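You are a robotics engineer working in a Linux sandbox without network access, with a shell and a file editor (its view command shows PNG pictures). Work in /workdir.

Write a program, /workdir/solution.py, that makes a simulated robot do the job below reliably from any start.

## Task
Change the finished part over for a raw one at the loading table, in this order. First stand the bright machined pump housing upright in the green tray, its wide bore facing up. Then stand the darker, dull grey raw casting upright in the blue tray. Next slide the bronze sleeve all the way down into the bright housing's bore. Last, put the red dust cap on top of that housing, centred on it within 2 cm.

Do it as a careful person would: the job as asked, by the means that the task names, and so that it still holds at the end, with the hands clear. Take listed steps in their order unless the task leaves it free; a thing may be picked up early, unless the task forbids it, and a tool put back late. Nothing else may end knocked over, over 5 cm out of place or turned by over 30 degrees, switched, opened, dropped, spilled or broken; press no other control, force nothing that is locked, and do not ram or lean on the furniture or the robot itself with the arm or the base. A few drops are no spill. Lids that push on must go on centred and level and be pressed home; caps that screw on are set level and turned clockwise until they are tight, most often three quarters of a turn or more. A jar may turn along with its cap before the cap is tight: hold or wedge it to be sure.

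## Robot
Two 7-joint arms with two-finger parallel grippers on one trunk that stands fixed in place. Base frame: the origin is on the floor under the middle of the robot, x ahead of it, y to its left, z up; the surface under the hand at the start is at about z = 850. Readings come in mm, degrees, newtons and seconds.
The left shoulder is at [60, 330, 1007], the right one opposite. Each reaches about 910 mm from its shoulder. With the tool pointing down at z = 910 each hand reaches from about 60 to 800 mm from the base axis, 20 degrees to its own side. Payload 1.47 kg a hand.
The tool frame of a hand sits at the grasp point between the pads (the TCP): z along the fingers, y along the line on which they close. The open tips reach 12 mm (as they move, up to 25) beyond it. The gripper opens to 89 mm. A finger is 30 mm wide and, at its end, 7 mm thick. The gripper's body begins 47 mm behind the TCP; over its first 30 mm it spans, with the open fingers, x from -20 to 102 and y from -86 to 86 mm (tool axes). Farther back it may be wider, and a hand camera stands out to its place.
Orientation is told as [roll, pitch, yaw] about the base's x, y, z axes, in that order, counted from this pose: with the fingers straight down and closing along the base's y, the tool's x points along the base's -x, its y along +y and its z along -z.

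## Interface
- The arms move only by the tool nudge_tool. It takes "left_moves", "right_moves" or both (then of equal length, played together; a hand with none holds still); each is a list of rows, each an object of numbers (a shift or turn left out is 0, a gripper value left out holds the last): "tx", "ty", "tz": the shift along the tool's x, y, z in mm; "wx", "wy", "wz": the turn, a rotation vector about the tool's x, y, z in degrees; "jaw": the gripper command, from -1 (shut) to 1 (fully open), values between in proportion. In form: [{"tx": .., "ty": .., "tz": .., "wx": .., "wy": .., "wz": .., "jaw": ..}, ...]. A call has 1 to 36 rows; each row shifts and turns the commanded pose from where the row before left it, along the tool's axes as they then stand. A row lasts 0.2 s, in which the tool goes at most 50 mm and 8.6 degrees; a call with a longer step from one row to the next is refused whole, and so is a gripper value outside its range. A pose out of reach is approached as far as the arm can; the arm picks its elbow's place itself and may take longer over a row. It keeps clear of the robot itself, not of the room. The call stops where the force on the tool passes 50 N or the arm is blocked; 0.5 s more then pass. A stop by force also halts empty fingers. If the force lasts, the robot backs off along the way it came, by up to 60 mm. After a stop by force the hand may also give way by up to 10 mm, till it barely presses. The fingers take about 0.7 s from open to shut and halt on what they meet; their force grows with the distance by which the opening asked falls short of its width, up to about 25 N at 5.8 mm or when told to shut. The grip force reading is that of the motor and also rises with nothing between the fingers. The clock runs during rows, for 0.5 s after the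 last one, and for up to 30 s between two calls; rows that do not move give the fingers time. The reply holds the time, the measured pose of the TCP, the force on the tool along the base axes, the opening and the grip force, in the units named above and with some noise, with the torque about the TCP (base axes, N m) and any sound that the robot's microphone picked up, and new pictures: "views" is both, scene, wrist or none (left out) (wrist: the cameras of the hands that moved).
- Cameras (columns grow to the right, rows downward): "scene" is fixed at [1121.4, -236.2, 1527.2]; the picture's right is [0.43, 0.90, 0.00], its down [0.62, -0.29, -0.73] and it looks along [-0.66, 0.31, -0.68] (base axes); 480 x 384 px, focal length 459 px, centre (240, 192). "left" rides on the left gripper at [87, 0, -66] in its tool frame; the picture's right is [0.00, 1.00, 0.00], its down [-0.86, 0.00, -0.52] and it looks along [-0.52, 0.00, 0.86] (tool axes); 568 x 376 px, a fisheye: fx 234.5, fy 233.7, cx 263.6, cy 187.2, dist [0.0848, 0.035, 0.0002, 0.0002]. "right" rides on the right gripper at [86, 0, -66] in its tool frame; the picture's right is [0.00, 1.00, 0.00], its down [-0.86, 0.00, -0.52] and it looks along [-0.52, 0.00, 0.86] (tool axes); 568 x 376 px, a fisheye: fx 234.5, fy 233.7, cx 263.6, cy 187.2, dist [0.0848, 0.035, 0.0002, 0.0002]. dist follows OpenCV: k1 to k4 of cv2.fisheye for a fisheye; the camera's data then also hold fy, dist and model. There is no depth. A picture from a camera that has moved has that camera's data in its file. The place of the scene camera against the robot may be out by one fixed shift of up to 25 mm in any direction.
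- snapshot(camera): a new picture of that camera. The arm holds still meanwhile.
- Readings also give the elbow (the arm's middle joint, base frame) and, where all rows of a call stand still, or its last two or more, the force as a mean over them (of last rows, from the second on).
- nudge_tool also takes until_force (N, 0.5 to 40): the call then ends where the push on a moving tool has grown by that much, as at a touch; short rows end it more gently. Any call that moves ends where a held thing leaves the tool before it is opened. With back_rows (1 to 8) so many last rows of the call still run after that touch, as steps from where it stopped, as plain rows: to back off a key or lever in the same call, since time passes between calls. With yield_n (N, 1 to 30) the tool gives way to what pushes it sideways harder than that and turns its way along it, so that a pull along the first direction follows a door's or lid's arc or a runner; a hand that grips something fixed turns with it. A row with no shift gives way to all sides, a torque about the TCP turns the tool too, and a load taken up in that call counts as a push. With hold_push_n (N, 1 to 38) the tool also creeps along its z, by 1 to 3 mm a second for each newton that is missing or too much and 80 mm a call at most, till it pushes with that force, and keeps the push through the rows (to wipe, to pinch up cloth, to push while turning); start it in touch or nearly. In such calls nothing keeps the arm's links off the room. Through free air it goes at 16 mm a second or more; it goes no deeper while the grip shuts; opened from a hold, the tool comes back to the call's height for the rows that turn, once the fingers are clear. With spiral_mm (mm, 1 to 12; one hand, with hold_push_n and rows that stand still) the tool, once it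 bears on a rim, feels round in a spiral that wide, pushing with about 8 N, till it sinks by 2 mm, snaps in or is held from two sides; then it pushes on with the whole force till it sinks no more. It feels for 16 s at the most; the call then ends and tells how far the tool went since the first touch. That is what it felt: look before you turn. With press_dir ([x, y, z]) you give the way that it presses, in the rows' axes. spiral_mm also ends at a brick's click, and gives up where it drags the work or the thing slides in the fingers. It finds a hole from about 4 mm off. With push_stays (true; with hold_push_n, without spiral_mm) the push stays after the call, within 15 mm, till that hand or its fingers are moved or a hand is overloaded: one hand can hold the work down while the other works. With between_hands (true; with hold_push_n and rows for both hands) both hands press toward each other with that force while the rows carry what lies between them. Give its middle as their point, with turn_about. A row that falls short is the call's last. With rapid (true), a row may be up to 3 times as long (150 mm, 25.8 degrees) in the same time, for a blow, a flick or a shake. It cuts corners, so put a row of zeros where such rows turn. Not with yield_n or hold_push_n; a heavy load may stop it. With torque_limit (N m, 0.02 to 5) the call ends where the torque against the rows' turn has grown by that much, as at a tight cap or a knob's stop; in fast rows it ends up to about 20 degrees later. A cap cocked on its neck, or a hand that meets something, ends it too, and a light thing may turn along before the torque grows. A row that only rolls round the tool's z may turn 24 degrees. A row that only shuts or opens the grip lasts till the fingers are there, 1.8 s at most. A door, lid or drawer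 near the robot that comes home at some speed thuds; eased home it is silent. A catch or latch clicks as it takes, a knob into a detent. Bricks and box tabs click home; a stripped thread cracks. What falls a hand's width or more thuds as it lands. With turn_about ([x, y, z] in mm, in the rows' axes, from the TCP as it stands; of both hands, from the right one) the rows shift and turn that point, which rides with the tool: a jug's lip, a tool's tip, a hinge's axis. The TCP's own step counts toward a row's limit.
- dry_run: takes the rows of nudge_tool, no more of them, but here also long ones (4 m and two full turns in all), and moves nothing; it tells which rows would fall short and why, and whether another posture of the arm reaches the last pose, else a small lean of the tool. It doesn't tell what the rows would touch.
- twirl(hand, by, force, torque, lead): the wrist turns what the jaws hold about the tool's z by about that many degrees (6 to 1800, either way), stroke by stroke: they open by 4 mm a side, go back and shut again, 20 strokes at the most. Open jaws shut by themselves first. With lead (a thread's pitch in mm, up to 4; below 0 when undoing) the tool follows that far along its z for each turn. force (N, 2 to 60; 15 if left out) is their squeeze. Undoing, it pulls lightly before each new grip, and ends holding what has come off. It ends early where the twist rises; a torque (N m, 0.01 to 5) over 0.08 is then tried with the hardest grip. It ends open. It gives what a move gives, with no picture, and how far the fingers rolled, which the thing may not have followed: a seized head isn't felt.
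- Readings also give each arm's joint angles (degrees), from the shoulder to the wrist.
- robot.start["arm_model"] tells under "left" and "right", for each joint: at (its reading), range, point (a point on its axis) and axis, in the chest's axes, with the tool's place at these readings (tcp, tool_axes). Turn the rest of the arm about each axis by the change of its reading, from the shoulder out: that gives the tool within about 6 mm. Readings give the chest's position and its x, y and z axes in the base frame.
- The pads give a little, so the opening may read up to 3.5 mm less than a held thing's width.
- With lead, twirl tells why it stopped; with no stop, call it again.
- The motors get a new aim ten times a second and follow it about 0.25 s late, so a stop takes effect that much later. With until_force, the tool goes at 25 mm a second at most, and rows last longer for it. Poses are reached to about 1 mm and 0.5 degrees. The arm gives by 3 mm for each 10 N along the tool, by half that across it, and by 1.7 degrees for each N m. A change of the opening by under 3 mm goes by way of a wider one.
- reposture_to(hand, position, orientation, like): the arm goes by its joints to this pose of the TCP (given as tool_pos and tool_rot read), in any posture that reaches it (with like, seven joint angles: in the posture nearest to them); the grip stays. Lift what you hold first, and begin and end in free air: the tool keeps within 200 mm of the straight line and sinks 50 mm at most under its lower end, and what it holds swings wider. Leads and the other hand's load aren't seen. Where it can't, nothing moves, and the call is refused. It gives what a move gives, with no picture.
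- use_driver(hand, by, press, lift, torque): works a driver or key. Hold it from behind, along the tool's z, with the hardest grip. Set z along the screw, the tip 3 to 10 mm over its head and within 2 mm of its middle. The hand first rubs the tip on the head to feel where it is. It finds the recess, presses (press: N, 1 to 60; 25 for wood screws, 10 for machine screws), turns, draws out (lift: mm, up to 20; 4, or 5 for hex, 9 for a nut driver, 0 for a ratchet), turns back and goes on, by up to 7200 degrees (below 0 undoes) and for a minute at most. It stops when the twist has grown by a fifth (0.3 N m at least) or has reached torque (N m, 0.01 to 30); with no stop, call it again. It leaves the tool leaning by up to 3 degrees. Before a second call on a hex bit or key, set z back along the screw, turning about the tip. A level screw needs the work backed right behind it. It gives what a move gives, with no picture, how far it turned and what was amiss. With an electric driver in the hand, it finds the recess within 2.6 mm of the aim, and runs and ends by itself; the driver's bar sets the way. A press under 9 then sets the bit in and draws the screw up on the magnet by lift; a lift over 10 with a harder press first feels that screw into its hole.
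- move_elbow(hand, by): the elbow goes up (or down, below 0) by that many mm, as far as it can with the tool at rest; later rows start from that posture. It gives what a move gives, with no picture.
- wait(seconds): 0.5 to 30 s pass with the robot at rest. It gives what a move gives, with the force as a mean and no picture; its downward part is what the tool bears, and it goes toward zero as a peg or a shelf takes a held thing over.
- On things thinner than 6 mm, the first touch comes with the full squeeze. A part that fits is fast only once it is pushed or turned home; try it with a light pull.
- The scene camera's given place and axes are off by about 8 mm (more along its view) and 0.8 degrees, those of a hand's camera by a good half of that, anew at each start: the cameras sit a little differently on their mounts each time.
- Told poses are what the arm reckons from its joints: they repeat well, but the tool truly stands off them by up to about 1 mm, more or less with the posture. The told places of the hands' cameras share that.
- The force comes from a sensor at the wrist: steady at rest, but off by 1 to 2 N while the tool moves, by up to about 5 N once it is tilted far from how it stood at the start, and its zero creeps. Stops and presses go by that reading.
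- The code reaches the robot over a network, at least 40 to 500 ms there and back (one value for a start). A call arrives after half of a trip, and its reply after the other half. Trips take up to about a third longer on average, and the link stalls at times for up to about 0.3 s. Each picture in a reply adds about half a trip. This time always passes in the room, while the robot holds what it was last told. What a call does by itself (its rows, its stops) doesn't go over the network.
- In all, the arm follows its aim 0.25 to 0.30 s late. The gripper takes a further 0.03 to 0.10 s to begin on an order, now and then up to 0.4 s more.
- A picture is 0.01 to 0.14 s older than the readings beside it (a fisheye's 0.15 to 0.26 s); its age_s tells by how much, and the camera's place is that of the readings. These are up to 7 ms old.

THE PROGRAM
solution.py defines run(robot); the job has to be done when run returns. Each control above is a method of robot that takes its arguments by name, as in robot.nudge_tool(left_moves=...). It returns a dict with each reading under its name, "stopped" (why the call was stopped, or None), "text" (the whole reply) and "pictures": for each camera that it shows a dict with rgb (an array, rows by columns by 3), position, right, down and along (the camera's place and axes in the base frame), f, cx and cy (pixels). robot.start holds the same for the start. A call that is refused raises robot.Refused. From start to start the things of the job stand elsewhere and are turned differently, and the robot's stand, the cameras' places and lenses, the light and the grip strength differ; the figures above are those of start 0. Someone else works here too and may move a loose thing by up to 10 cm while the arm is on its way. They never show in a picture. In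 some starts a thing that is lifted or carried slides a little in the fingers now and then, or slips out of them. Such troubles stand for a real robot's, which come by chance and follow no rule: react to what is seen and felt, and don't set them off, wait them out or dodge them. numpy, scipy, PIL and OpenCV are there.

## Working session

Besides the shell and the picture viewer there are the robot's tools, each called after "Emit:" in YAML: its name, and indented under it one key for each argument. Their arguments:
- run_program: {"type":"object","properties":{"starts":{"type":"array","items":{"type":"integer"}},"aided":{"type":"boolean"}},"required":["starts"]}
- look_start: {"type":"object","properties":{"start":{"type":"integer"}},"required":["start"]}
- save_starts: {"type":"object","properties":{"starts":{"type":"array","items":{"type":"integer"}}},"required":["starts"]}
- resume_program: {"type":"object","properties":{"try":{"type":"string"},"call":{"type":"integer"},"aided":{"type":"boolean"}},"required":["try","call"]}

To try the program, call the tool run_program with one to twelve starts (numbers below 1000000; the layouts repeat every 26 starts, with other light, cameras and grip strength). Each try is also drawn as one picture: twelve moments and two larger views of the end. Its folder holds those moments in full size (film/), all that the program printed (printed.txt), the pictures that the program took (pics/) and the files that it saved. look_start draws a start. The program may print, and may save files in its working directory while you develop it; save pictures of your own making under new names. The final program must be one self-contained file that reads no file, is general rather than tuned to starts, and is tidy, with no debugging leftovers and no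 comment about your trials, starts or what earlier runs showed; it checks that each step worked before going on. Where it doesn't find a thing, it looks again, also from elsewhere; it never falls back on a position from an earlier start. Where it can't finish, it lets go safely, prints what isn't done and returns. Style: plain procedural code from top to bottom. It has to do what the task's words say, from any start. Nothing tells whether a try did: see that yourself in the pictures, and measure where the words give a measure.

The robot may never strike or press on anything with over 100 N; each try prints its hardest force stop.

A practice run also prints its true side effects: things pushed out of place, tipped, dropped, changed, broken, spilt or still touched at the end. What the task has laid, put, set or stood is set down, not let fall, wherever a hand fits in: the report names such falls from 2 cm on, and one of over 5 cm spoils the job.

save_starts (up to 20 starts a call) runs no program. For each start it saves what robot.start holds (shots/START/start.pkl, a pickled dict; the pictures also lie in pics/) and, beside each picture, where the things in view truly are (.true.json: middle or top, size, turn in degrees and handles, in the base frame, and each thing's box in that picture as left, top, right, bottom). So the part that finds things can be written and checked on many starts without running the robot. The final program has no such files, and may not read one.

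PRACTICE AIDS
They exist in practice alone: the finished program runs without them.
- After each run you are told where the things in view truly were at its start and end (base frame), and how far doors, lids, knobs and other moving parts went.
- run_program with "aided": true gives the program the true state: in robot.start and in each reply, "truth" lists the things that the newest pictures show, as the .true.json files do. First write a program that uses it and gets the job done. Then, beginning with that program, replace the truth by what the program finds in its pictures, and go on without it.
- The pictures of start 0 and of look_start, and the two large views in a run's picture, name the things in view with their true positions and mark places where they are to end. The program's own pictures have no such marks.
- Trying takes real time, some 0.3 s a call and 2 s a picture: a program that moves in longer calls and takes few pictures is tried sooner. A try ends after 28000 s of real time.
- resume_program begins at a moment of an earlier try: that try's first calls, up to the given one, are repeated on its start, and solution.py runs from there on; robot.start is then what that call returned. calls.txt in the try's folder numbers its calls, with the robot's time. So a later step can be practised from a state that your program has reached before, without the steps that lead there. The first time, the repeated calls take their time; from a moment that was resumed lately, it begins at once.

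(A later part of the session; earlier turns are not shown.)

```bash
cd /workdir/dev; cat p_see.py p_find.py
```

```text
# ---------------------------------------------------------------- pictures

def project(view, points):
    """Pixels at which a hand camera's view shows these points."""
    local = (np.asarray(points, float) - view['position']) @ view['axes']
    off_axis = np.hypot(local[..., 0], local[..., 1]) + 1e-9
    angle = np.arctan2(off_axis, local[..., 2])
    bent = angle * np.polyval([*view['dist'][::-1], 1.0], angle * angle) / off_axis
    return view['centre'] + view['focal'] * local[..., :2] * bent[..., None]


def sample(image, pixels):
    pixels = np.asarray(pixels, np.float32)
    rows = pixels.reshape(-1, pixels.shape[-2], 2)
    values = cv2.remap(image, rows[..., 0], rows[..., 1], cv2.INTER_LINEAR,
                       borderMode=cv2.BORDER_REPLICATE)
    return values.reshape(pixels.shape[:-1] + image.shape[2:])


def clear_of_hand(view, pixels):
    """Which pixels lie inside the picture and are not covered by the camera's own hand."""
    rows, columns = view['free'].shape
    inside = (pixels > 2).all(-1) & (pixels[..., 0] < columns - 3) & (pixels[..., 1] < rows - 3)
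    return inside & (sample(view['free'], pixels) > 0.99)


def tip_reach(opening):
    """How far the fingertips stand beyond the TCP; their links swing forward as they shut."""
    return np.sqrt(55.0 ** 2 - (opening / 2 - 9.0) ** 2) - 30.0


def free_pixels(view, tcp, axes, opening):
    """Mask of the picture that is 0 where fingers, gripper or the lens's dark edge are."""
    free = np.zeros(view['image'].shape[:2], np.uint8)
    cv2.circle(free, tuple(int(c) for c in view['centre']), int(1.25 * view['focal'][0]), 1, -1)
    tip, inner = tip_reach(opening), opening / 2 - 2
    for side in (-1, 1):
        pad = [(tip + 2, inner, inner + 12), (tip - 30, inner, inner + 18)]
        links = [(tip - 30, inner, inner + 18), (-50, min(inner, 10), 86)]
        for ends in (pad, links):
            corners = np.array([(x, side * y, z) for z, *span in ends for y in span for x in (-18, 18)])
            pixels = project(view, tcp + corners @ axes.T)
            cv2.fillConvexPoly(free, cv2.convexHull(pixels.astype(np.int32)), 0)
    free[int(project(view, tcp + axes @ [32.0, 0.0, -45.0])[1]):] = 0
    return free.astype(np.float32)


def white_balanced(rgb):
    """The picture as floats, with the colour cast taken out by its bright grey parts."""
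    image = rgb.astype(np.float32)
    pixels = image[::3, ::3].reshape(-1, 3)
    high, low = pixels.max(1), pixels.min(1)
    grey = pixels[(low > 60) & (high < 250) & (high - low < 0.3 * high)]
    if len(grey) > 200:
        image /= np.median(grey / grey.mean(1, keepdims=True), axis=0).astype(np.float32)
    return image


def colour_of(name, image):
    """Mask of the pixels that have the named colour."""
    red, green, blue = np.moveaxis(image + 4.0, -1, 0)
    if name == 'blue':
        return (blue > 1.5 * red) & (blue > 1.2 * green) & (blue > 30)
    if name == 'green':
        return (green > 1.2 * red) & (green > 1.08 * blue) & (green > 25)
    if name == 'cap':
        return (red > 1.6 * green) & (green < 1.35 * blue) & (red > 45)
    if name == 'sleeve':
        return (red > 1.45 * blue) & (green > 1.15 * blue) & (red > 1.03 * green) & (red < 2.3 * green)
    return np.maximum.reduce([red, green, blue]) < 1.35 * np.minimum.reduce([red, green, blue])


def plan_view(view, middle, half, step):
    """The picture redrawn on the level plane through middle: image, seen mask and points."""
    ticks = np.arange(-half, half + step / 2, step)
    x, y = np.meshgrid(middle[0] + ticks, middle[1] + ticks)
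    points = np.stack([x, y, np.full_like(x, middle[2])], -1)
    pixels = project(view, points)
    return sample(view['image'], pixels), clear_of_hand(view, pixels), points


def ring_kernel(radius, size, harmonic):
    y, x = np.mgrid[-size:size + 1, -size:size + 1]
    weight = np.exp(-0.5 * ((np.hypot(x, y) - radius) / 0.6) ** 2)
    return weight * np.exp(1j * harmonic * np.arctan2(y, x)) / weight.sum()


def ring_scores(view, name, middle, half, step):
    """For each point of a level plane, how well the thing's round face fits with its centre there."""
    image, seen, points = plan_view(view, middle, half + 50, step)
    shade = np.sqrt(cv2.GaussianBlur(image, (0, 0), 0.7) + 4)
    gx, gy = (cv2.Sobel(shade, cv2.CV_32F, *order, scale=1 / 8) for order in ((1, 0), (0, 1)))
    strength = (gx * gx + gy * gy).sum(-1) + (0.12 * step) ** 2
    field = ((gx + 1j * gy) ** 2).sum(-1) / strength * seen
    circles = THINGS[name]['circles']
    size = int(circles[-1] / step) + 3
    fits = []
    for radius in circles:
        kernel = ring_kernel(radius / step, size, 2)
        fits.append(cv2.filter2D(field.real.astype(np.float32), -1, kernel.real)
                    + cv2.filter2D(field.imag.astype(np.float32), -1, kernel.imag))
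    face = np.mean(circles) if len(circles) > 1 else 0.75 * circles[0]
    colour = cv2.filter2D((colour_of(name, image) & seen).astype(np.float32), -1,
                          ring_kernel(face / step, size, 0).real)
    scores = (np.mean(fits, 0) + np.min(fits, 0)) / 2 * np.clip(colour / 0.6, 0, 1)
    scores[np.abs(points - middle).max(-1) > half] = 0
    return scores, points


def best_rings(view, name, middle, half, step):
    """The three best fits of a thing's face that lie apart, each as (score, centre)."""
    scores, points = ring_scores(view, name, middle, half, step)
    found = []
    for _ in range(3):
        best = np.unravel_index(scores.argmax(), scores.shape)
        found.append((float(scores[best]), points[best]))
        scores[np.linalg.norm(points - points[best], axis=-1) < 30] = 0
    return found


def mounted(view, mount):
    """The view with its camera's place and axes put right by a shift and a turn of the mount."""
    position, axes = view['told']
    return dict(view, position=position + axes @ mount[:3], axes=axes @ turned(mount[3:]))


def upright_frame(axis):
    """The smallest turn that brings the vertical onto this axis."""
    across = np.cross(UP, axis)
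    sine = np.linalg.norm(across)
    return turned(across / max(sine, 1e-9) * np.degrees(np.arctan2(sine, axis[2])))


def circle_points(centre, frame, radius, depth, bearings):
    return centre + (np.reshape(radius, (-1, 1)) * unit(bearings) - np.reshape(depth, (-1, 1)) * UP) @ frame.T


def trace_edges(view, points, onward, span):
    """Find the edge across each point of an outline: its pixel, its normal and whether it shows."""
    pixels = project(view, points)
    tangent = project(view, onward) - pixels
    normal = tangent[:, ::-1] * [1, -1] / (np.linalg.norm(tangent, axis=1, keepdims=True) + 1e-9)
    steps = np.arange(-span - 1, span + 1.01, 0.25)
    profile = sample(view['smooth'], pixels[:, None] + steps[:, None] * normal[:, None])
    slope = np.linalg.norm(profile[:, 4:] - profile[:, :-4], axis=-1)
    peak = np.clip(slope.argmax(1), 2, slope.shape[1] - 3)
    before, top, after = (slope[np.arange(len(peak)), peak + k] for k in (-2, 0, 2))
    shift = steps[peak + 2] + 0.25 * np.clip((after - before) / (2 * top - before - after + 1e-6), -1, 1)
    shows = (top >= slope.max(1)) & (top > 7) & (np.abs(shift) < span) & clear_of_hand(view, pixels)
    return pixels + shift[:, None] * normal, normal, shows


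def face_outline(name):
    """Radius, depth and bearing of points on the edges of a thing's round face."""
    bearings = np.arange(0.0, 360.0, 4.0)
    circles = THINGS[name]['circles']
    return (np.repeat(circles, len(bearings)), np.zeros(len(circles) * len(bearings)),
            np.tile(bearings, len(circles)))


def robust(misses, scale=0.35):
    """Pixel misses with the large ones flattened, so that stray edges have little say."""
    return np.sign(misses) * scale * np.sqrt(np.log1p((misses / scale) ** 2))


def fit_face(views, outline, centre, axis=UP, play=(50.0, 1.0, 0.01), spans=(4.0, 2.5, 1.5, 1.2)):
    """Fit a round outline to the views' edges.

    play tells how far it may move sideways, along its axis and in tilt. Gives the centre, the
    axis, the circles' radii and the share of the outline in view that lies on an edge.
    """
    radius, depth, bearings = outline
    frame = upright_frame(axis)
    ring = np.unique(radius, return_inverse=True)[1]
    slack = np.array([play[0], play[0], play[1], play[2], play[2]] + [0.15] * (ring.max() + 1))

    def model(x, ahead=0.0):
        return circle_points(centre + frame @ x[:3], frame @ turned([x[3], x[4], 0.0]),
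                             radius + x[5:][ring], depth, bearings + ahead)

    def misses(x, traces):
        points = model(x)
        return np.concatenate([((project(view, points) - pixels) * normal).sum(1)[shows]
                               for view, (pixels, normal, shows) in zip(views, traces)])

    x, traces = np.zeros(len(slack)), []
    for span in spans:
        traces = [trace_edges(view, model(x), model(x, 0.5), span) for view in views]
        x = least_squares(lambda x: np.append(robust(misses(x, traces)), 0.5 * x / slack), x,
                          x_scale=np.minimum(slack, 1.0), max_nfev=25).x
    in_view = sum(clear_of_hand(view, project(view, model(x))).sum() for view in views)
    share = (np.abs(misses(x, traces)) < 0.6).sum() / max(in_view, 0.4 * len(radius) * len(views))
    return dict(centre=centre + frame @ x[:3], axis=frame @ turned([x[3], x[4], 0.0]) @ UP,
                radii=np.unique(radius) + x[5:], share=float(share))


def fit_mount(views, name, centres, level):
    """The mount's error that makes one thing's face agree in all views, and the worst view's miss."""
    outline = face_outline(name)
    radius, depth, bearings = outline
    ring = np.unique(radius, return_inverse=True)[1]
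    traces = [trace_edges(view, circle_points(centre, np.eye(3), *outline),
                          circle_points(centre, np.eye(3), radius, depth, bearings + 0.5), 1.2)
              for view, centre in zip(views, centres)]
    guess = np.concatenate([np.zeros(6), at_height(np.mean(centres, 0), level), np.zeros(ring.max() + 1)])
    slack = np.array([4, 4, 4, 0.5, 0.5, 0.5, 50, 50, 0.2] + [0.15] * (ring.max() + 1))

    def misses(x):
        points = circle_points(x[6:9], np.eye(3), radius + x[9:][ring], depth, bearings)
        return [((project(mounted(view, x[:6]), points) - pixels) * normal).sum(1)[shows]
                for view, (pixels, normal, shows) in zip(views, traces)]

    x = guess
    for scale in (10.0, 2.0, 0.5):
        x = least_squares(lambda x: np.append(robust(np.concatenate(misses(x)), scale), 2 * (x - guess) / slack),
                          x, max_nfev=30).x
    return x[:6], max(float(np.median(np.abs(miss))) for miss in misses(x))


def rough_tray(view, colour):
    """The tray-sized patch of a colour on the table, or None."""
    image, seen, points = plan_view(view, at_height(WORK_MIDDLE, TRAY_FLOOR + 12), WORK_HALF + 120, 4.0)
    size = int(2 * TRAY_HALF[0] / 4)
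    cover = cv2.blur((colour_of(colour, image) & seen).astype(np.float32), (size, size),
                     borderType=cv2.BORDER_CONSTANT)
    if cover.max() < 0.35:
        return None
    return dict(middle=at_height(points[cover > cover.max() - 0.02].mean(0), TRAY_FLOOR), axes=np.eye(3))


def fit_tray(view, colour, middle):
    """The tray's rim as seen from above it: its middle and axes, or None."""
    image, seen, points = plan_view(view, at_height(middle, TRAY_RIM), 300, 1.5)
    mask = cv2.morphologyEx((colour_of(colour, image) & seen).astype(np.uint8), cv2.MORPH_OPEN, np.ones((3, 3)))
    contours = cv2.findContours(mask, cv2.RETR_EXTERNAL, cv2.CHAIN_APPROX_NONE)[0]
    if not contours:
        return None
    contour = max(contours, key=cv2.contourArea)
    if cv2.contourArea(contour) * 1.5 ** 2 < TRAY_HALF.prod():
        return None
    columns, rows = contour[:, 0].T
    bare = cv2.erode(seen.astype(np.uint8), np.ones((7, 7)))[rows, columns] > 0
    rim = points[rows, columns][bare, :2]

    def misses(x):
        local = (rim - x[:2]) @ turned([0, 0, x[2]])[:2, :2]
        return (np.abs(local) - TRAY_HALF + 1.5 + 2.5 * np.tanh(x[3])).max(1)

    box_middle, _, box_turn = cv2.minAreaRect(points[rows, columns][:, :2].astype(np.float32))
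    best = (0.0, None)
    for turn in (box_turn, box_turn + 90):
        for shift in (np.zeros(2), *(12 * unit(turn + 90.0 * np.arange(4))[:, :2])):
            x = np.append(box_middle + shift, [turn, 0.0])
            for scale in (5.0, 1.5):
                x = least_squares(misses, x, loss='arctan', f_scale=scale, max_nfev=20).x
            on_rim = np.exp(-(misses(x) / 2.0) ** 2).sum() * 1.5 / (4 * TRAY_HALF.sum())
            if on_rim > best[0]:
                best = on_rim, x
    if best[0] < 0.45:
        return None
    return dict(middle=at_height(best[1], TRAY_FLOOR), axes=turned([0, 0, best[1][2]]))


def edge_strength(view, points, onward):
    """How strongly an edge runs along an outline at each of its points, from 0 to 1."""
    pixels = project(view, points)
    tangent = project(view, onward) - pixels
    tangent /= np.linalg.norm(tangent, axis=-1, keepdims=True) + 1e-9
    across, along = (np.square(sample(view['smooth'], pixels + step) - sample(view['smooth'], pixels - step)).sum(-1)
                     for step in (0.7 * tangent[..., ::-1] * [1, -1], 0.7 * tangent))
    return (across - along) / (across + along + 12.0 ** 2) * clear_of_hand(view, pixels)


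def part_turn(view, name, centre, axis):
    """How a housing or casting is turned about its axis, told by the five lugs on its flange."""
    frame = upright_frame(axis)
    turns = np.arange(0.0, 360.0, 1.0)
    lugs = (turns[:, None] + LUGS)[..., None]
    arc = np.linspace(-45, 45, 7)
    level = np.linspace(-4, 4, 5)
    flange = THINGS[name]['circles'][-1]

    def lug_edge(ahead):
        return centre + ((flange - 2.6) * unit(lugs) + 6.0 * unit(lugs + arc + ahead)).reshape(len(turns), -1, 3) @ frame.T

    def plain_edge(ahead):
        return centre + (flange * unit(lugs + level + ahead)).reshape(len(turns), -1, 3) @ frame.T

    scores = edge_strength(view, lug_edge(0), lug_edge(1)).mean(1)
    scores -= edge_strength(view, plain_edge(0), plain_edge(1)).mean(1)
    return float(turns[scores.argmax()])


def fin_turn(view, centre):
    """The bearing along which the fin of the dust cap runs."""
    turns = np.arange(0.0, 180.0, 2.0)
    along, across = unit(turns)[:, None], unit(turns + 90)[:, None]
    top = THINGS['cap']['height'] - THINGS['cap']['rim']
    stations = np.linspace(-16, 16, 9)[None, :, None]
    scores = np.zeros(len(turns))
    for side in (-3.0, -1.5, 1.5, 3.0):
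        for height in (0.0, top - 1.5):
            points = centre + stations * along + side * across + height * UP
            scores += edge_strength(view, points, points + along).mean(1)
    return float(turns[scores.argmax()])


# ---------------------------------------------------------------- finding things

def nearer_hand(point):
    return min(SHOULDER, key=lambda hand: flat(point - SHOULDER[hand]))


def beyond_tray(tray, points):
    """How far points lie outside a tray's outer wall; below 0 they are inside it."""
    over = np.abs((points - tray['middle']) @ tray['axes'])[..., :2] - TRAY_HALF
    return np.linalg.norm(np.maximum(over, 0), axis=-1) + np.minimum(over.max(-1), 0)


def standing_at(cell, name, point):
    """Where the face of a thing is that stands at this point, on the table or in a tray."""
    in_tray = any(beyond_tray(tray, point) < 0 for tray in cell['trays'].values())
    return at_height(point, (TRAY_FLOOR if in_tray else TABLE) + THINGS[name]['rim'])


def along_sight(view, point, level):
    """The point at this level that the view shows in the same place."""
    ray = point - view['position']
    return view['position'] + ray * (level - view['position'][2]) / ray[2]


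def part_with(radii):
    """The housing is told from the casting by its bore, which machining has made wider."""
    return min(TWIN, key=lambda name: abs(np.divide(*THINGS[name]['circles']) - np.divide(*radii)))


def notice(cell, view, name, near, half, least=0.5):
    """Note where a thing stands upright within half of a point; tells whether the view shows it."""
    for score, centre in best_rings(view, name, standing_at(cell, name, near), half, 2.0 if half > 40 else 1.0):
        if score < least:
            break
        face = fit_face([view], face_outline(name), along_sight(view, centre, standing_at(cell, name, centre)[2]))
        centre = standing_at(cell, name, face['centre'])
        DBG('notice', name, 'score %.2f share %.2f' % (score, face['share']), face['centre'], face['radii'])
        if face['share'] < 0.45 or abs(face['centre'][2] - centre[2]) > 12:
            continue
        if name not in TWIN:
            cell['things'][name] = dict(centre=centre, turn=fin_turn(view, face['centre']) if name == 'cap' else 0.0)
            return True
        if part_with(face['radii']) == name:
            cell['things'][name] = dict(centre=centre, turn=part_turn(view, name, face['centre'], UP))
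            return True
    return False


def search(cell, wanted):
    """Look over the table from one place after another till the wanted thing or tray is known."""
    for target, swing in LOOKOUTS:
        if wanted in cell['things'] or wanted in cell['trays']:
            return True
        target = at_height(target, TABLE)
        view = look_at(cell, nearer_hand(target), target, 420.0, swing, leans=(20, 30, 10, 40))
        if view is None:
            continue
        for colour in ('blue', 'green'):
            tray = None if colour in cell['trays'] else rough_tray(view, colour)
            if tray:
                cell['trays'][colour] = tray
        for name in THINGS:
            if name not in cell['things']:
                notice(cell, view, name, at_height(WORK_MIDDLE, TABLE), WORK_HALF, 0.7 if name == 'cap' else 0.55)
    return wanted in cell['things'] or wanted in cell['trays']


def calibrate(cell, hand):
    """Work out how a hand's camera sits on its mount, from five views of the sleeve or the cap."""
    for _ in range(3):
        names = [name for name in ('sleeve', 'cap') if search(cell, name)]
        if not names:
            return
        name = min(names, key=lambda name: flat(cell['things'][name]['centre'] - SHOULDER[hand]))
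        target = cell['things'][name]['centre']
        views, centres = [], []
        for distance, swing, aside in ((190, 100, 30), (190, 0, -30), (190, -100, 0), (300, -60, 110), (300, 40, -110)):
            view = look_at(cell, hand, target, distance, swing, (0, 10, 20, 30), aside)
            if view is None:
                continue
            score, centre = max((best_rings(view, name, target + rise * UP, 32, 1.0)[0] for rise in range(-24, 25, 6)),
                                key=lambda found: found[0])
            if score < 0.4:
                break
            views.append(view)
            centres.append(fit_face([view], face_outline(name), centre, play=(50, 8, 1.0))['centre'])
        if len(views) >= 4:
            mount, miss = fit_mount(views, name, centres, target[2])
            DBG('mount', hand, name, mount, '%.2f' % miss)
            if miss < 0.8:
                cell['mount'][hand] = mount
                return
        del cell['things'][name]
    print('The %s camera is used as it is told.' % hand)


def locate(cell, name):
    """Measure a standing thing from close above, and search for it where it has gone elsewhere."""
    for swing in (0.0, 0.0, 50.0, -50.0):
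        if not search(cell, name):
            return False
        aim = cell['things'][name]['centre']
        view = look_at(cell, nearer_hand(aim), aim, 170.0, swing)
        if view is None or not notice(cell, view, name, aim, 130.0):
            del cell['things'][name]
        elif flat(cell['things'][name]['centre'] - aim) < 40:
            return True
    return False


def locate_tray(cell, colour):
    """Measure a tray from above, and look again at what stands in it."""
    for swing in (0.0, 0.0, 40.0, -40.0):
        if not search(cell, colour):
            return False
        aim = at_height(cell['trays'][colour]['middle'], TRAY_RIM)
        hand = nearer_hand(aim)
        view = look_at(cell, hand, aim - 40 * unit(outward(hand, aim)), 300.0, swing, (25, 32, 40, 48))
        tray = view and fit_tray(view, colour, aim)
        DBG('tray', colour, tray and (tray['middle'], round(bearing(tray['axes'][:, 0]), 1)))
        if not tray:
            del cell['trays'][colour]
            continue
        cell['trays'][colour] = tray
        if flat(tray['middle'] - aim) < 50:
            for name in TWIN:
                notice(cell, view, name, tray['middle'], 130.0, 0.6)
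            return True
    return False
```

```bash
cd /workdir/dev; cat p_plan.py p_task.py p_log.py
```

```text
# ---------------------------------------------------------------- planning

def hand_points(opening):
    """Corners of the fingers and of the gripper's body, in the tool's axes."""
    tip, inner = tip_reach(opening), opening / 2
    profile = ((inner, tip), (inner + 8, tip), (inner + 16, tip - 28), (inner + 30, tip - 45))
    fingers = [(x, side * y, z) for x in (-15, 15) for side in (-1, 1) for y, z in profile]
    return np.array(fingers + [(x, y, -47.0) for x in (-20, 40, 102) for y in range(-86, 87, 43)])


def room_for_hand(cell, tcp, axes, opening, ignore):
    """The least gap between a hand at this pose and the trays' walls or the other things."""
    points = tcp + hand_points(opening) @ axes.T
    gaps = [np.maximum(np.abs(beyond_tray(tray, points) + TRAY_WALL / 2) - TRAY_WALL / 2, points[:, 2] - TRAY_RIM)
            for tray in cell['trays'].values()]
    gaps += [np.maximum(np.linalg.norm((points - thing['centre'])[:, :2], axis=1) - THINGS[name]['spread'],
                        points[:, 2] - top_of(name, thing))
             for name, thing in cell['things'].items() if name not in ignore]
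    return float(np.min(gaps))


def strain(cell, hand, tcp, axes, opening, ignore):
    """Cost of a pose for want of reach or room; infinite where it cannot be had."""
    reach = min(reach_to_spare(hand, tcp + rise * UP, axes) for rise in (0.0, 50.0))
    gap = room_for_hand(cell, tcp, axes, opening, ignore) if reach > 3 else 0.0
    return max(0.0, 30 - reach) + 3 * max(0.0, 15 - gap) if gap > 2 else np.inf


def tipping(hand, point, angle):
    """The turn that points upright fingers outward by this angle and so brings the wrist nearer."""
    return turned(angle * unit(outward(hand, point) - 90))


def grips_on(cell, name, hand):
    """The ways to take a standing thing, each as (cost, tcp, axes, the axes with it upright).

    The heavy parts are pinched deep by their wall and line up with the fingers. The sleeve is
    taken across its top and the cap by its fin; these two stay upright in a leaning hand.
    """
    centre, turn = cell['things'][name]['centre'], cell['things'][name]['turn']
    grips = []
    if name in TWIN:
        for wall, cost in WALLS:
            tcp = centre + np.mean(THINGS[name]['circles']) * unit(turn + wall) - 8 * UP
            for side in (-90, 90):
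                axes = axes_of([turn + wall + side, 0, 0])
                grips += [(cost + 12 * tip, tcp, tipping(hand, tcp, tip) @ axes, axes) for tip in (0, 5, 10, 15)]
        return grips
    for lean in (0.0, 8.0, 16.0, 24.0):
        for heading in (turn, turn + 180) if name == 'cap' else range(0, 360, 20):
            axes = axes_of([heading, lean, 0])
            tips = centre + ((4.0 if name == 'cap' else -17.0) + 15 * np.sin(np.radians(lean))) * UP
            grips.append((1.5 * lean, tips - tip_reach(THINGS[name]['width']) * axes[:, 2], axes, axes))
    return grips


def best_plan(cell, name, spots, onto=None, limit=np.inf):
    """The easiest way for one hand to take a thing to one of the (cost, spot) pairs, or None."""
    centre, opening, rim = cell['things'][name]['centre'], THINGS[name]['jaw'], THINGS[name]['rim']
    picks = [(cost + strain(cell, hand, tcp, axes, opening, [name]), hand, tcp, axes, upright)
             for hand in SHOULDER for cost, tcp, axes, upright in grips_on(cell, name, hand)]
    picks.sort(key=lambda pick: pick[0])
    landings = [(cost + 12 * tip, spot, tip) for cost, spot in spots for tip in ((0, 3, 6) if name in TWIN else (0,))]
    best = dict(cost=limit)
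    for spot_cost, spot, tip in sorted(landings, key=lambda landing: landing[0]):
        for pick_cost, hand, tcp, axes, upright in picks:
            if spot_cost + pick_cost >= best['cost']:
                break
            if flat(spot - SHOULDER[hand]) > 800 and name in TWIN:
                continue
            lean = tipping(hand, spot, tip)
            goal = spot + rim * (lean @ UP - UP) + 48 * flat(lean @ UP) * UP
            for turn in np.arange(-180.0, 180.0, 15.0):
                spin = lean @ turned(turn * UP)
                there = goal + spin @ (tcp - centre), spin @ upright
                heading = heading_for(hand, *there)
                cost = (spot_cost + pick_cost + 0.08 * abs(heading - heading_for(hand, tcp, axes))
                        + 0.08 * abs(heading - outward(hand, spot)))
                if cost < best['cost']:
                    cost += strain(cell, hand, *there, opening, [name, onto])
                if cost < best['cost']:
                    best = dict(cost=cost, name=name, hand=hand, origin=centre, tcp=tcp, axes=axes, upright=upright,
                                spot=spot, goal=goal, end_axes=there[1], end_axis=lean @ UP, halfway=False)
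    DBG('plan', name, *([best['hand'], 'cost %.0f' % best['cost'], best['tcp'], attitude_of(best['axes']), best['spot'], attitude_of(best['end_axes'])] if 'hand' in best else []))
    return best if 'hand' in best else None


def gap_to_others(cell, name, spot):
    return min([flat(spot - thing['centre']) - THINGS[other]['spread'] - THINGS[name]['spread']
                for other, thing in cell['things'].items() if other != name], default=np.inf)


def tray_spots(cell, name, colour):
    """Free places in a tray, each as (cost, spot): the roomier and the nearer, the cheaper."""
    tray, spots = cell['trays'][colour], []
    free = TRAY_HALF - TRAY_WALL - THINGS[name]['spread']
    for x in np.linspace(7 - free[0], free[0] - 7, 9):
        for y in np.linspace(7 - free[1], free[1] - 7, 9):
            spot = standing_at(cell, name, tray['middle'] + tray['axes'] @ [x, y, 0])
            gap = gap_to_others(cell, name, spot)
            if gap > 6:
                wall = min(free[0] - abs(x), free[1] - abs(y))
                far = flat(spot - SHOULDER[nearer_hand(spot)])
                spots.append((max(0, 25 - wall) + 0.7 * max(0, 45 - gap) + 0.3 * max(0, far - 620), spot))
    return spots


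def table_spots(cell, name):
    """Bare places on the table beside the trays at which both hands can take a thing."""
    middle = np.array([450.0, 0.0, TABLE])
    view = look_at(cell, nearer_hand(cell['things'][name]['centre']), middle, 380.0, leans=(25,))
    image, seen, points = plan_view(view, middle, 330, 2.0)
    shade = np.sqrt(cv2.GaussianBlur(image, (0, 0), 1.2) + 4)
    slope = np.sqrt(sum(cv2.Sobel(shade, cv2.CV_32F, *order, scale=1 / 8) ** 2 for order in ((1, 0), (0, 1))).sum(-1))
    from_trays = np.min([beyond_tray(tray, points) for tray in cell['trays'].values()], axis=0)
    bare = seen & (slope < 0.45) & (from_trays > 0)
    labels = cv2.connectedComponents(bare.astype(np.uint8), connectivity=4)[1]
    table = labels == np.bincount(labels[bare & (from_trays < 40)], minlength=1).argmax()
    room = 2.0 * cv2.distanceTransform((table & bare).astype(np.uint8), cv2.DIST_L2, 5) - THINGS[name]['spread']
    DBGIMG('bare', image, table)
    spots = []
    for point, gap in zip(points[::8, ::8].reshape(-1, 3), room[::8, ::8].ravel()):
        spot = standing_at(cell, name, point)
        gap = min(gap, gap_to_others(cell, name, spot) - 10)
        far = max(flat(spot - shoulder) for shoulder in SHOULDER.values())
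        if gap > 0 and far < 650 and flat(spot - cell['things'][name]['centre']) > 40:
            spots.append((max(0, 20 - gap) + 0.3 * max(0, far - 590)
                          + 0.05 * flat(spot - cell['things'][name]['centre']), spot))
    return spots


def plan_for(cell, name, spots, onto=None):
    """A plan to one of the spots or, where that is hard, to a place on the table that both hands reach."""
    plan = best_plan(cell, name, spots, onto, limit=115.0)
    if plan is None and max(flat(cell['things'][name]['centre'] - shoulder) for shoulder in SHOULDER.values()) > 655:
        plan = best_plan(cell, name, table_spots(cell, name))
        if plan:
            return dict(plan, halfway=True)
    return plan or best_plan(cell, name, spots, onto)


def carry_path(cell, held, goal, end_axes):
    """Poses that bring a held thing over the goal, low and round what stands in the way."""
    hand, name = held['hand'], held['name']
    tcp, axes = tool(cell, hand)
    start = tcp + axes @ held['centre']
    first = np.array([heading_for(hand, tcp, axes), *attitude_of(axes)[1:]])
    last = np.array([heading_for(hand, goal - end_axes @ held['centre'], end_axes), *attitude_of(end_axes)[1:]])
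    way = at_height(goal - start, 0.0)
    share = np.linspace(0.0, 1.0, 25)
    attitudes = [axes_of(first + part * (last - first)) for part in share]
    dip = np.array([48 * flat(axes @ held['axis']) for axes in attitudes])
    best = (np.inf, None)
    for bow in (0, 40, -40, 80, -80, 120, -120, 150, -150, 180, -180):
        for inset in (0.3, 0.12, 0.02):
            aside = bow * unit(bearing(way) + 90)
            corners = np.array([start, start + inset * way + aside, start + (1 - inset) * way + aside, start + way])
            lengths = np.append(0.0, np.cumsum(np.linalg.norm(np.diff(corners, axis=0), axis=1) + 1e-6))
            run_up = share * lengths[-1]
            points = np.array([np.interp(run_up, lengths, column) for column in corners.T]).T
            below = np.full(len(share), TRAY_RIM)
            for other, thing in cell['things'].items():
                near = np.linalg.norm((points - thing['centre'])[:, :2], axis=1) < THINGS[other]['spread'] + 70
                if other != name:
                    below[near] = np.maximum(below[near], top_of(other, thing))
            below = (below - np.maximum(np.abs(run_up - run_up[:, None]) - run_up[1], 0)).max(1)
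            points[:, 2] = below + CARRY_GAP + THINGS[name]['rim'] + dip
            poses = [(point - axes @ held['centre'], axes) for point, axes in zip(points, attitudes)]
            reach = min(reach_to_spare(hand, *pose) for pose in poses)
            cost = lengths[-1] * (1 + 0.08 * (below - TRAY_RIM).mean()) + 100 * max(0.0, 5 - reach)
            if cost < best[0]:
                best = cost, poses
    return best[1]


# ---------------------------------------------------------------- handling

def rise(cell, hand, by, pace=25.0):
    tcp, axes = tool(cell, hand)
    return move(cell, hand, [(tcp + by * UP, axes)], pace)


def let_go(cell, hand, opening):
    """Open the fingers and lift them clear."""
    set_jaw(cell, hand, opening)
    rise(cell, hand, max(clear_height(cell) - tool(cell, hand)[0][2], 5.0))


def measure_held(cell, held, view):
    """Bring up to date how a thing sits in the fingers; tells whether the view shows it there."""
    tcp, axes = tool(cell, held['hand'])
    outline = face_outline(held['name'])
    fits = [fit_face([view], outline, tcp + axes @ (held['centre'] - slide * held['axis']), axes @ held['axis'], (3, 3, 4))
            for slide in (0, 3, 6, 9, 12, 16, 20)]
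    face = max(fits, key=lambda fit: fit['share'])
    centre, axis, share = face['centre'], face['axis'], face['share']
    DBG('held', held['name'], np.array([f['share'] * 10 for f in fits]), 'moved', axes @ (axes.T @ (centre - tcp) - held['centre']), 'tilt', np.degrees(axis[:2]), 'at', centre)
    if share > 0.45:
        held.update(centre=axes.T @ (centre - tcp), axis=axes.T @ axis)
    return share > 0.45


def pick_up(cell, plan):
    """Take a thing as planned and lift it a little; gives how it is held, or None."""
    name, hand, axes = plan['name'], plan['hand'], plan['axes']
    opening, before = THINGS[name]['jaw'], cell['things'][name]
    hover = top_of(name, before) + 12 + tip_reach(opening) + 15 * abs(axes[2, 0])
    travel(cell, hand, at_height(plan['tcp'], hover), axes, jaw=opening)
    if not notice(cell, look(cell, hand), name, before['centre'], 20.0, 0.2):
        return None
    centre = cell['things'][name]['centre']
    cell['things'][name]['turn'] = before['turn']
    if flat(centre - before['centre']) > 8:
        return None
    tcp = plan['tcp'] + centre - plan['origin']
    if move(cell, hand, [(at_height(tcp, hover), axes), (tcp, axes)], pace=4.0, until_force=7.0):
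        let_go(cell, hand, opening)
        return None
    settle(cell, hand, tcp, axes)
    tcp, axes = tool(cell, hand)
    held = dict(plan, centre=axes.T @ (centre - tcp), axis=plan['upright'].T @ UP)
    width = set_jaw(cell, hand, 0.0)
    if not -4.5 < width - THINGS[name]['width'] < (22 if name in TWIN else 3):
        let_go(cell, hand, opening)
        return None
    if rise(cell, hand, 15.0, pace=5.0) or not still_held(cell, held):
        let_go(cell, hand, opening)
        return None
    return held


def still_held(cell, held):
    view = look(cell, held['hand'])
    if reading(cell, held['hand'], 'opening') < THINGS[held['name']]['width'] - 4.5:
        return False
    measure_held(cell, held, view)
    return True


def carry(cell, held, goal, end_axes):
    """Bring a held thing over the goal; tells whether it is still in the fingers."""
    poses = carry_path(cell, held, goal, end_axes)
    stopped = move(cell, held['hand'], poses, pace=22.0)
    if not stopped and still_held(cell, held):
        return True
    print('The %s did not get there: %s' % (held['name'], stopped))
    let_go(cell, held['hand'], THINGS[held['name']]['jaw'])
    del cell['things'][held['name']]
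    return False


def pose_for(held, goal):
    """The pose, near the planned one, at which a held thing stands as planned with its face at the goal."""
    axes = held['end_axes']
    error = np.cross(axes @ held['axis'], held['end_axis'])
    if np.linalg.norm(error) > np.radians(2.5):
        axes = turned(np.degrees(error)) @ axes
    return goal - axes @ held['centre'], axes


def lower(cell, held, goal, force=5.0):
    """Lower a held thing toward a goal till it bears; gives how far above the goal it stopped."""
    hand = held['hand']
    tcp, axes = pose_for(held, goal)
    move(cell, hand, [(at_height(tcp, tool(cell, hand)[0][2]), axes)], pace=20.0)
    settle(cell, hand, at_height(tcp, tool(cell, hand)[0][2]), axes)
    move(cell, hand, [(tcp - 6 * UP, axes)], pace=2.5, until_force=force)
    return tool(cell, hand)[0][2] - tcp[2]


def transfer(cell, plan):
    """Take a thing to the planned spot and set it down; tells whether it was set down there."""
    name = plan['name']
    held = pick_up(cell, plan)
    if held is None or not carry(cell, held, plan['goal'], plan['end_axes']):
        return False
    short = lower(cell, held, plan['goal'])
    DBG('lowered', name, 'short %.1f' % short)
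    let_go(cell, held['hand'], THINGS[name]['jaw'])
    cell['things'][name]['centre'] = plan['spot']
    return True


# ---------------------------------------------------------------- the job

def stands_in(cell, name, colour):
    return beyond_tray(cell['trays'][colour], cell['things'][name]['centre']) < -TRAY_WALL - 45


def stand_in_tray(cell, name, colour):
    """Stand a part upright in a tray, by way of the table where one hand cannot do it alone."""
    for _ in range(ATTEMPTS):
        if not (locate_tray(cell, colour) and locate(cell, name)):
            return False
        if stands_in(cell, name, colour):
            return True
        plan = plan_for(cell, name, tray_spots(cell, name, colour))
        if plan is None:
            return False
        transfer(cell, plan)
    return False


def bring_over_housing(cell, name):
    """Fetch the sleeve or the cap and hold it just over the housing; gives how it is held, or None."""
    if not locate(cell, name):
        return None
    above = THINGS[name]['rim'] * UP
    plan = plan_for(cell, name, [(0.0, cell['things']['housing']['centre'] + above)], 'housing')
    if plan is None or plan['halfway']:
        if plan:
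            transfer(cell, plan)
        return None
    held = pick_up(cell, plan)
    back = 70 * unit(bearing(plan['end_axes'][:, 0]))
    if held is None or not carry(cell, held, plan['spot'] - back, plan['end_axes']):
        return None
    notice(cell, look(cell, held['hand']), 'housing', plan['spot'], 30.0, 0.2)
    return held


def fit_sleeve(cell):
    locate(cell, 'housing')
    held = bring_over_housing(cell, 'sleeve')
    if held is None:
        return False
    hand, bore = held['hand'], cell['things']['housing']['centre']
    short = lower(cell, held, bore + 24 * UP)
    DBG('sleeve short %.1f' % short)
    look(cell, hand)
    if short > 10:
        nudge(cell, hand, [{'tz': 0.0}] * 3, hold_push_n=10.0, spiral_mm=4.0, press_dir=list(map(float, tool(cell, hand)[1].T @ -UP)))
        look(cell, hand)
    let_go(cell, hand, 89.0)
    cell['things']['sleeve']['centre'] = bore
    look_at(cell, hand, bore, 170.0)
    look_at(cell, hand, bore, 170.0, leans=(0, 45))
    return True


def fit_cap(cell):
    locate(cell, 'housing')
    held = bring_over_housing(cell, 'cap')
    if held is None:
        return False
    cell['robot'].snapshot(camera='scene')
    hand, bore = held['hand'], cell['things']['housing']['centre']
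    short = lower(cell, held, bore + 11 * UP - 6 * UP)
    DBG('cap short %.1f' % short)
    cell['things']['cap']['centre'] = bore + 11 * UP
    let_go(cell, hand, 50.0)
    look_at(cell, hand, bore, 170.0)
    look_at(cell, hand, bore, 170.0, leans=(0, 45))
    return True


def run(robot):
    cell = dict(robot=robot, reply=robot.start, mount={}, things={}, trays={})
    for hand in ('right', 'left'):
        calibrate(cell, hand)
    done = (stand_in_tray(cell, 'housing', 'green') and stand_in_tray(cell, 'casting', 'blue')
            and fit_sleeve(cell) and fit_cap(cell))
    for hand in SHOULDER:
        park(cell, hand)
    print('done', done)


import pickle as _pk, time as _tm
np.set_printoptions(suppress=True, legacy='1.25', precision=1, linewidth=200)
def DBG(*a): open('trace.txt', 'a').write('   # ' + ' '.join(str(x) for x in a) + '\n')
def DBGIMG(n, image, mask): cv2.imwrite(n + '%d.png' % _tm.time(), np.hstack([np.clip(image, 0, 255)[:, :, ::-1], np.repeat(mask[..., None], 3, 2) * 255]).astype(np.uint8))
class _Spy:
    def __init__(self, robot): self._r = robot; self.start = robot.start; self.Refused = robot.Refused; self.n = 0
    def __getattr__(self, name):
        def call(**kw):
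            r = getattr(self._r, name)(**kw); self.n += 1
            import sys
            f = sys._getframe(1); st = []
            while f and f.f_code.co_name != 'run': st.append(f.f_code.co_name); f = f.f_back
            tag = '<'.join(s for s in st if s not in ('nudge', '<lambda>', '<genexpr>', 'move', 'go_over', 'stand_in_tray', 'transfer', 'bring_over_housing'))[:34]
            h = 'left' if 'left_moves' in kw or kw.get('hand') == 'left' else 'right'
            if 'clock' in r:
                p, R = pose_in(r, h)
                open('trace.txt', 'a').write('%d t%.0f %s %s %s %s F%s M%s op%.1f/%.0f el%.0f J%s %s\n' % (self.n, r['clock'], tag, h[0], p, attitude_of(R), r[h + '_contact_force'], r[h + '_moment'], r[h + '_opening'], r[h + '_finger_force'], r[h + '_elbow'][2], np.round(r[h + '_joint angles']).astype(int), ' '.join(l for l in r['text'].split('\n') if ': ' not in l[:26] and 'allow a turn' not in l or 'sound' in l or 'stopped' in l)))
            if r.get('pictures'):
                _pk.dump(dict(r, tag=tag), open('v%03d.pkl' % self.n, 'wb'))
                for t in r.get('truth', []):
                    if t['name'] in ('machined pump housing', 'raw casting', 'bronze sleeve', 'dust cap', 'green parts tray', 'blue parts tray'):
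                        key = t['name']; val = (t.get('centre') or t['top'], t.get('yaw'), t.get('tilt'))
                        if _SEEN.get(key) != val: _SEEN[key] = val; open('trace.txt', 'a').write('      TRUE %s %s\n' % (t['name'], val))
            return r
        return call
_SEEN = {}
_run = run
_calibrate = calibrate
def calibrate(cell, hand):
    _calibrate(cell, hand); _pk.dump(cell['mount'], open('mount.pkl', 'wb'))
def run(robot):
    _run(_Spy(robot))
```

```bash
cd /workdir/dev; cat x_tilt.py; echo ------; cat t8.py; echo -----; cat tv.py; ls ../runs; ls ../runs/011_start0 | head -80; cat ../runs/011_start0/calls.txt | tail -50 | cut -c1-150
```

```text
def measure_held(cell, held, view): return True


def run(robot):
    cell = dict(robot=robot, reply=robot.start, mount={}, things={}, trays={})
    calibrate(cell, 'right')
    locate_tray(cell, 'blue'); locate(cell, 'housing')
    held = bring_over_housing(cell, 'sleeve')
    DBG('in hand', held['centre'])
    held['centre'][1] = 0
    hand = held['hand']
    for eu, ew, tilt in ((0, 0, 8), (0, 2, 8), (0, -2, 8), (-2, 0, 8), (2, 1, 8), (0, 0, 5), (0, 2, 5)):
        DBG('=== trial', eu, ew, tilt)
        tcp, axes = pose_for(held, cell['things']['housing']['centre'] + 54 * UP)
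        move(cell, hand, [(tcp + 14 * UP - 70 * axes[:, 0], axes)])
        notice(cell, look(cell, hand), 'housing', cell['things']['housing']['centre'], 30.0, 0.2)
        bore = cell['things']['housing']['centre']
        tcp, axes = pose_for(held, bore + 54 * UP)
        u = axes[:, 1]; w = np.cross(UP, u)
        def log(tag):
            p, a = tool(cell, hand)
            DBG(tag, 'tcp(u,w,z)', np.array([u, w, UP]) @ (p - tcp), 'att', attitude_of(a) - attitude_of(axes), 'F', np.array([u, w, UP]) @ reading(cell, hand, 'contact_force'), 'M', 10 * np.array([u, w, UP]) @ reading(cell, hand, 'moment'), cell['reply']['stopped'] and cell['reply']['stopped'][:60])
        edge = bore + 37 * u
        spin = turned(tilt * w)
        t2 = edge + spin @ (tcp - edge) + (eu - 5) * u + ew * w
        move(cell, hand, [(t2 + 10 * UP, spin @ axes), (t2 + 2 * UP, spin @ axes)], pace=15)
        move(cell, hand, [(t2 - 9 * UP, spin @ axes)], pace=1.0, until_force=2.5); log('dipped')
        a = tool(cell, hand)[1]
        step = dict(zip(('tx', 'ty', 'tz'), map(float, a.T @ (0.7 * u))))
        nudge(cell, hand, [step] * 12 + [{'tz': 0.0}] * 2, hold_push_n=3.0); log('wall')
        look(cell, hand)
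        n = 16
        pivot = tool(cell, hand)[1].T @ (spin @ (edge - tcp) + 5 * UP)
        rows = [dict(zip(('wx', 'wy', 'wz', 'ty'), map(float, [*(a.T @ (-tilt / n * w)), 0.08]))) for _ in range(n)]
        nudge(cell, hand, rows + [{'tz': 0.0}] * 3, hold_push_n=4.0, turn_about=list(map(float, pivot))); log('straight')
        look(cell, hand)
        if tool(cell, hand)[0][2] - tcp[2] > -30:
            nudge(cell, hand, [{'tz': 0.0}] * 15, hold_push_n=7.0, yield_n=1.5); log('push')
            look(cell, hand)
        p, a = tool(cell, hand)
        move(cell, hand, [(at_height(p, tcp[2] + 12), a)], pace=3, yield_n=1.5); log('out')
        look(cell, hand)
------
from tv import *
F=sorted(glob.glob('../runs/009_start0/v*.pkl'))
tcp0=np.array([548.9,-69.5,997.1])
ims=[]
for f in F[-7:]:
    v=loadv(f); tcp,axes=pose_in(v['reply'],'right'); h=bearing(axes[:,0])
    b=h+np.arange(-100,100.1,2.0); b=b[np.abs(wrap(b[:,None]-LUGS)).min(1)>9]
    oh=(np.full(len(b),47.5),np.zeros(len(b)),b)
    H=fit_face([v],oh,np.array([548.,-70,942]),play=(50,0.01,0.01))
    b=h+np.arange(-50,50.1,2.0)
    os_=(np.full(len(b),36.8),np.zeros(len(b)),b)
    S=fit_face([v],os_,at_height(tcp,942.2),play=(50,0.01,0.01))
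    b=h+180+np.arange(-24,24.1,2.0)
    oi=(np.full(len(b),32.6),np.zeros(len(b)),b)
    I=fit_face([v],oi,at_height(tcp,942.2),play=(50,0.01,0.01))
    print(f[-8:],'tcp',(tcp-tcp0)[:2],'H',H['centre'][:2],H['radii'],'%.2f'%H['share'],'S-tcp',(axes.T@(S['centre']-tcp))[:2],S['radii'],'%.2f'%S['share'],'I-tcp',(axes.T@(I['centre']-tcp))[:2],I['radii'],'centre at tcp',(tcp-tcp0+H['centre']-S['centre'])[:2])
    ims.append(draw(v,[circle_points(H['centre'],np.eye(3),*oh),circle_points(S['centre'],np.eye(3),*os_),circle_points(I['centre'],np.eye(3),*oi)],4)[400:1050,680:1480])
cv2.imwrite('a.png',np.vstack([np.hstack([ims[0],ims[3]]),np.hstack([ims[5],ims[6]])]))
-----
import pickle, json, sys, time, glob, re
for f in ('p_head','p_see','p_move','p_find','p_plan','p_task'): exec(open('/workdir/dev/%s.py'%f).read())
np.set_printoptions(suppress=True, precision=2, linewidth=200)
def DBG(*a): print('   #', *a)
FULL = {'housing': 'machined pump housing', 'casting': 'raw casting', 'sleeve': 'bronze sleeve', 'cap': 'dust cap'}
def mounts(d):
    import os
    return pickle.load(open(d + '/mount.pkl', 'rb')) if os.path.exists(d + '/mount.pkl') else {m[0]: np.array(m[1].split(), float) for m in re.findall(r'# mount (\w+) \w+ \[(.*)\]', open(d + '/trace.txt').read())}
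def loadv(f, mount=None):
    if mount is None: mount = mounts(f.rsplit('/', 1)[0])
    r = pickle.load(open(f, 'rb')); h = [k for k in r['pictures'] if k != 'scene'][0]
    v = view_in(dict(mount=mount), r, h); v['truth'] = {t['name']: t for t in r.get('truth', [])}; v['reply'] = r
    return v
def true_face(v, n):
    t = v['truth'].get(FULL[n])
    if t is None: return None
    c = at_height(t['centre'], t['foot_top_z'][0] + THINGS[n]['rim'])
    return c + (3.2 * unit(t['yaw'] + 90 + 15.) if n in ('housing', 'casting') else 0)
def draw(v, pts=(), k=2):
    a = np.clip(v['image'], 0, 255).astype(np.uint8)[:, :, ::-1].copy()
    a[v['free'] < .5] = a[v['free'] < .5] // 2 + np.array([0, 0, 60], np.uint8)
    a = cv2.resize(a, None, fx=k, fy=k, interpolation=cv2.INTER_CUBIC)
    for P in pts:
        for p in project(v, P): cv2.circle(a, tuple(np.round((p + .5) * k - .5).astype(int).tolist()), 1, (0, 255, 0), -1)
    return a
003_start0
004_start21
005_start21
006_start16
006_start24
006_start39
006_start47
006_start5
006_start8
007_start0
008_start0
009_start0
010_start0
011_start0
calls.txt
film
film.png
mount.pkl
pics
printed.txt
solution.py
trace.txt
v003.pkl
v005.pkl
v007.pkl
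v009.pkl
v011.pkl
v013.pkl
v015.pkl
v017.pkl
v019.pkl
v021.pkl
v029.pkl
v031.pkl
v032.pkl
v034.pkl
v038.pkl
v040.pkl
v042.pkl
v044.pkl
v046.pkl
v050.pkl
v052.pkl
v054.pkl
v056.pkl
v058.pkl
v062.pkl
v064.pkl
v066.pkl
v068.pkl
v070.pkl
v074.pkl
v076.pkl
v078.pkl
v080.pkl
v082.pkl
v086.pkl
v088.pkl
v090.pkl
v092.pkl
v094.pkl
v098.pkl
v100.pkl
v102.pkl
v104.pkl
v106.pkl
v110.pkl
v112.pkl
v114.pkl
v116.pkl
67 163.3 s nudge_tool
68 164.5 s nudge_tool
69 166.8 s nudge_tool
70 168.8 s nudge_tool
71 171.5 s nudge_tool
72 174.7 s nudge_tool
73 178.4 s nudge_tool
74 179.5 s nudge_tool
75 184.5 s nudge_tool
76 185.6 s nudge_tool
77 189.7 s nudge_tool
78 190.8 s nudge_tool
79 193.7 s nudge_tool
80 194.8 s nudge_tool
81 196.5 s nudge_tool
82 197.6 s nudge_tool
83 200.3 s nudge_tool
84 203.8 s nudge_tool
85 207.5 s nudge_tool
86 208.7 s nudge_tool
87 213.6 s nudge_tool
88 214.7 s nudge_tool
89 218.8 s nudge_tool
90 219.9 s nudge_tool
91 223.2 s nudge_tool
92 224.3 s nudge_tool
93 226.0 s nudge_tool
94 227.1 s nudge_tool
95 230.0 s nudge_tool
96 232.9 s nudge_tool
97 236.6 s nudge_tool
98 237.7 s nudge_tool
99 242.6 s nudge_tool
100 243.7 s nudge_tool
101 247.8 s nudge_tool
102 249.0 s nudge_tool
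103 252.3 s nudge_tool
104 253.4 s nudge_tool
105 255.7 s nudge_tool
106 257.7 s nudge_tool
107 260.4 s nudge_tool
108 263.4 s nudge_tool
109 267.1 s nudge_tool
110 268.2 s nudge_tool
111 273.1 s nudge_tool
112 274.2 s nudge_tool
113 278.3 s nudge_tool
114 279.4 s nudge_tool
115 283.0 s nudge_tool
116 284.1 s nudge_tool
```

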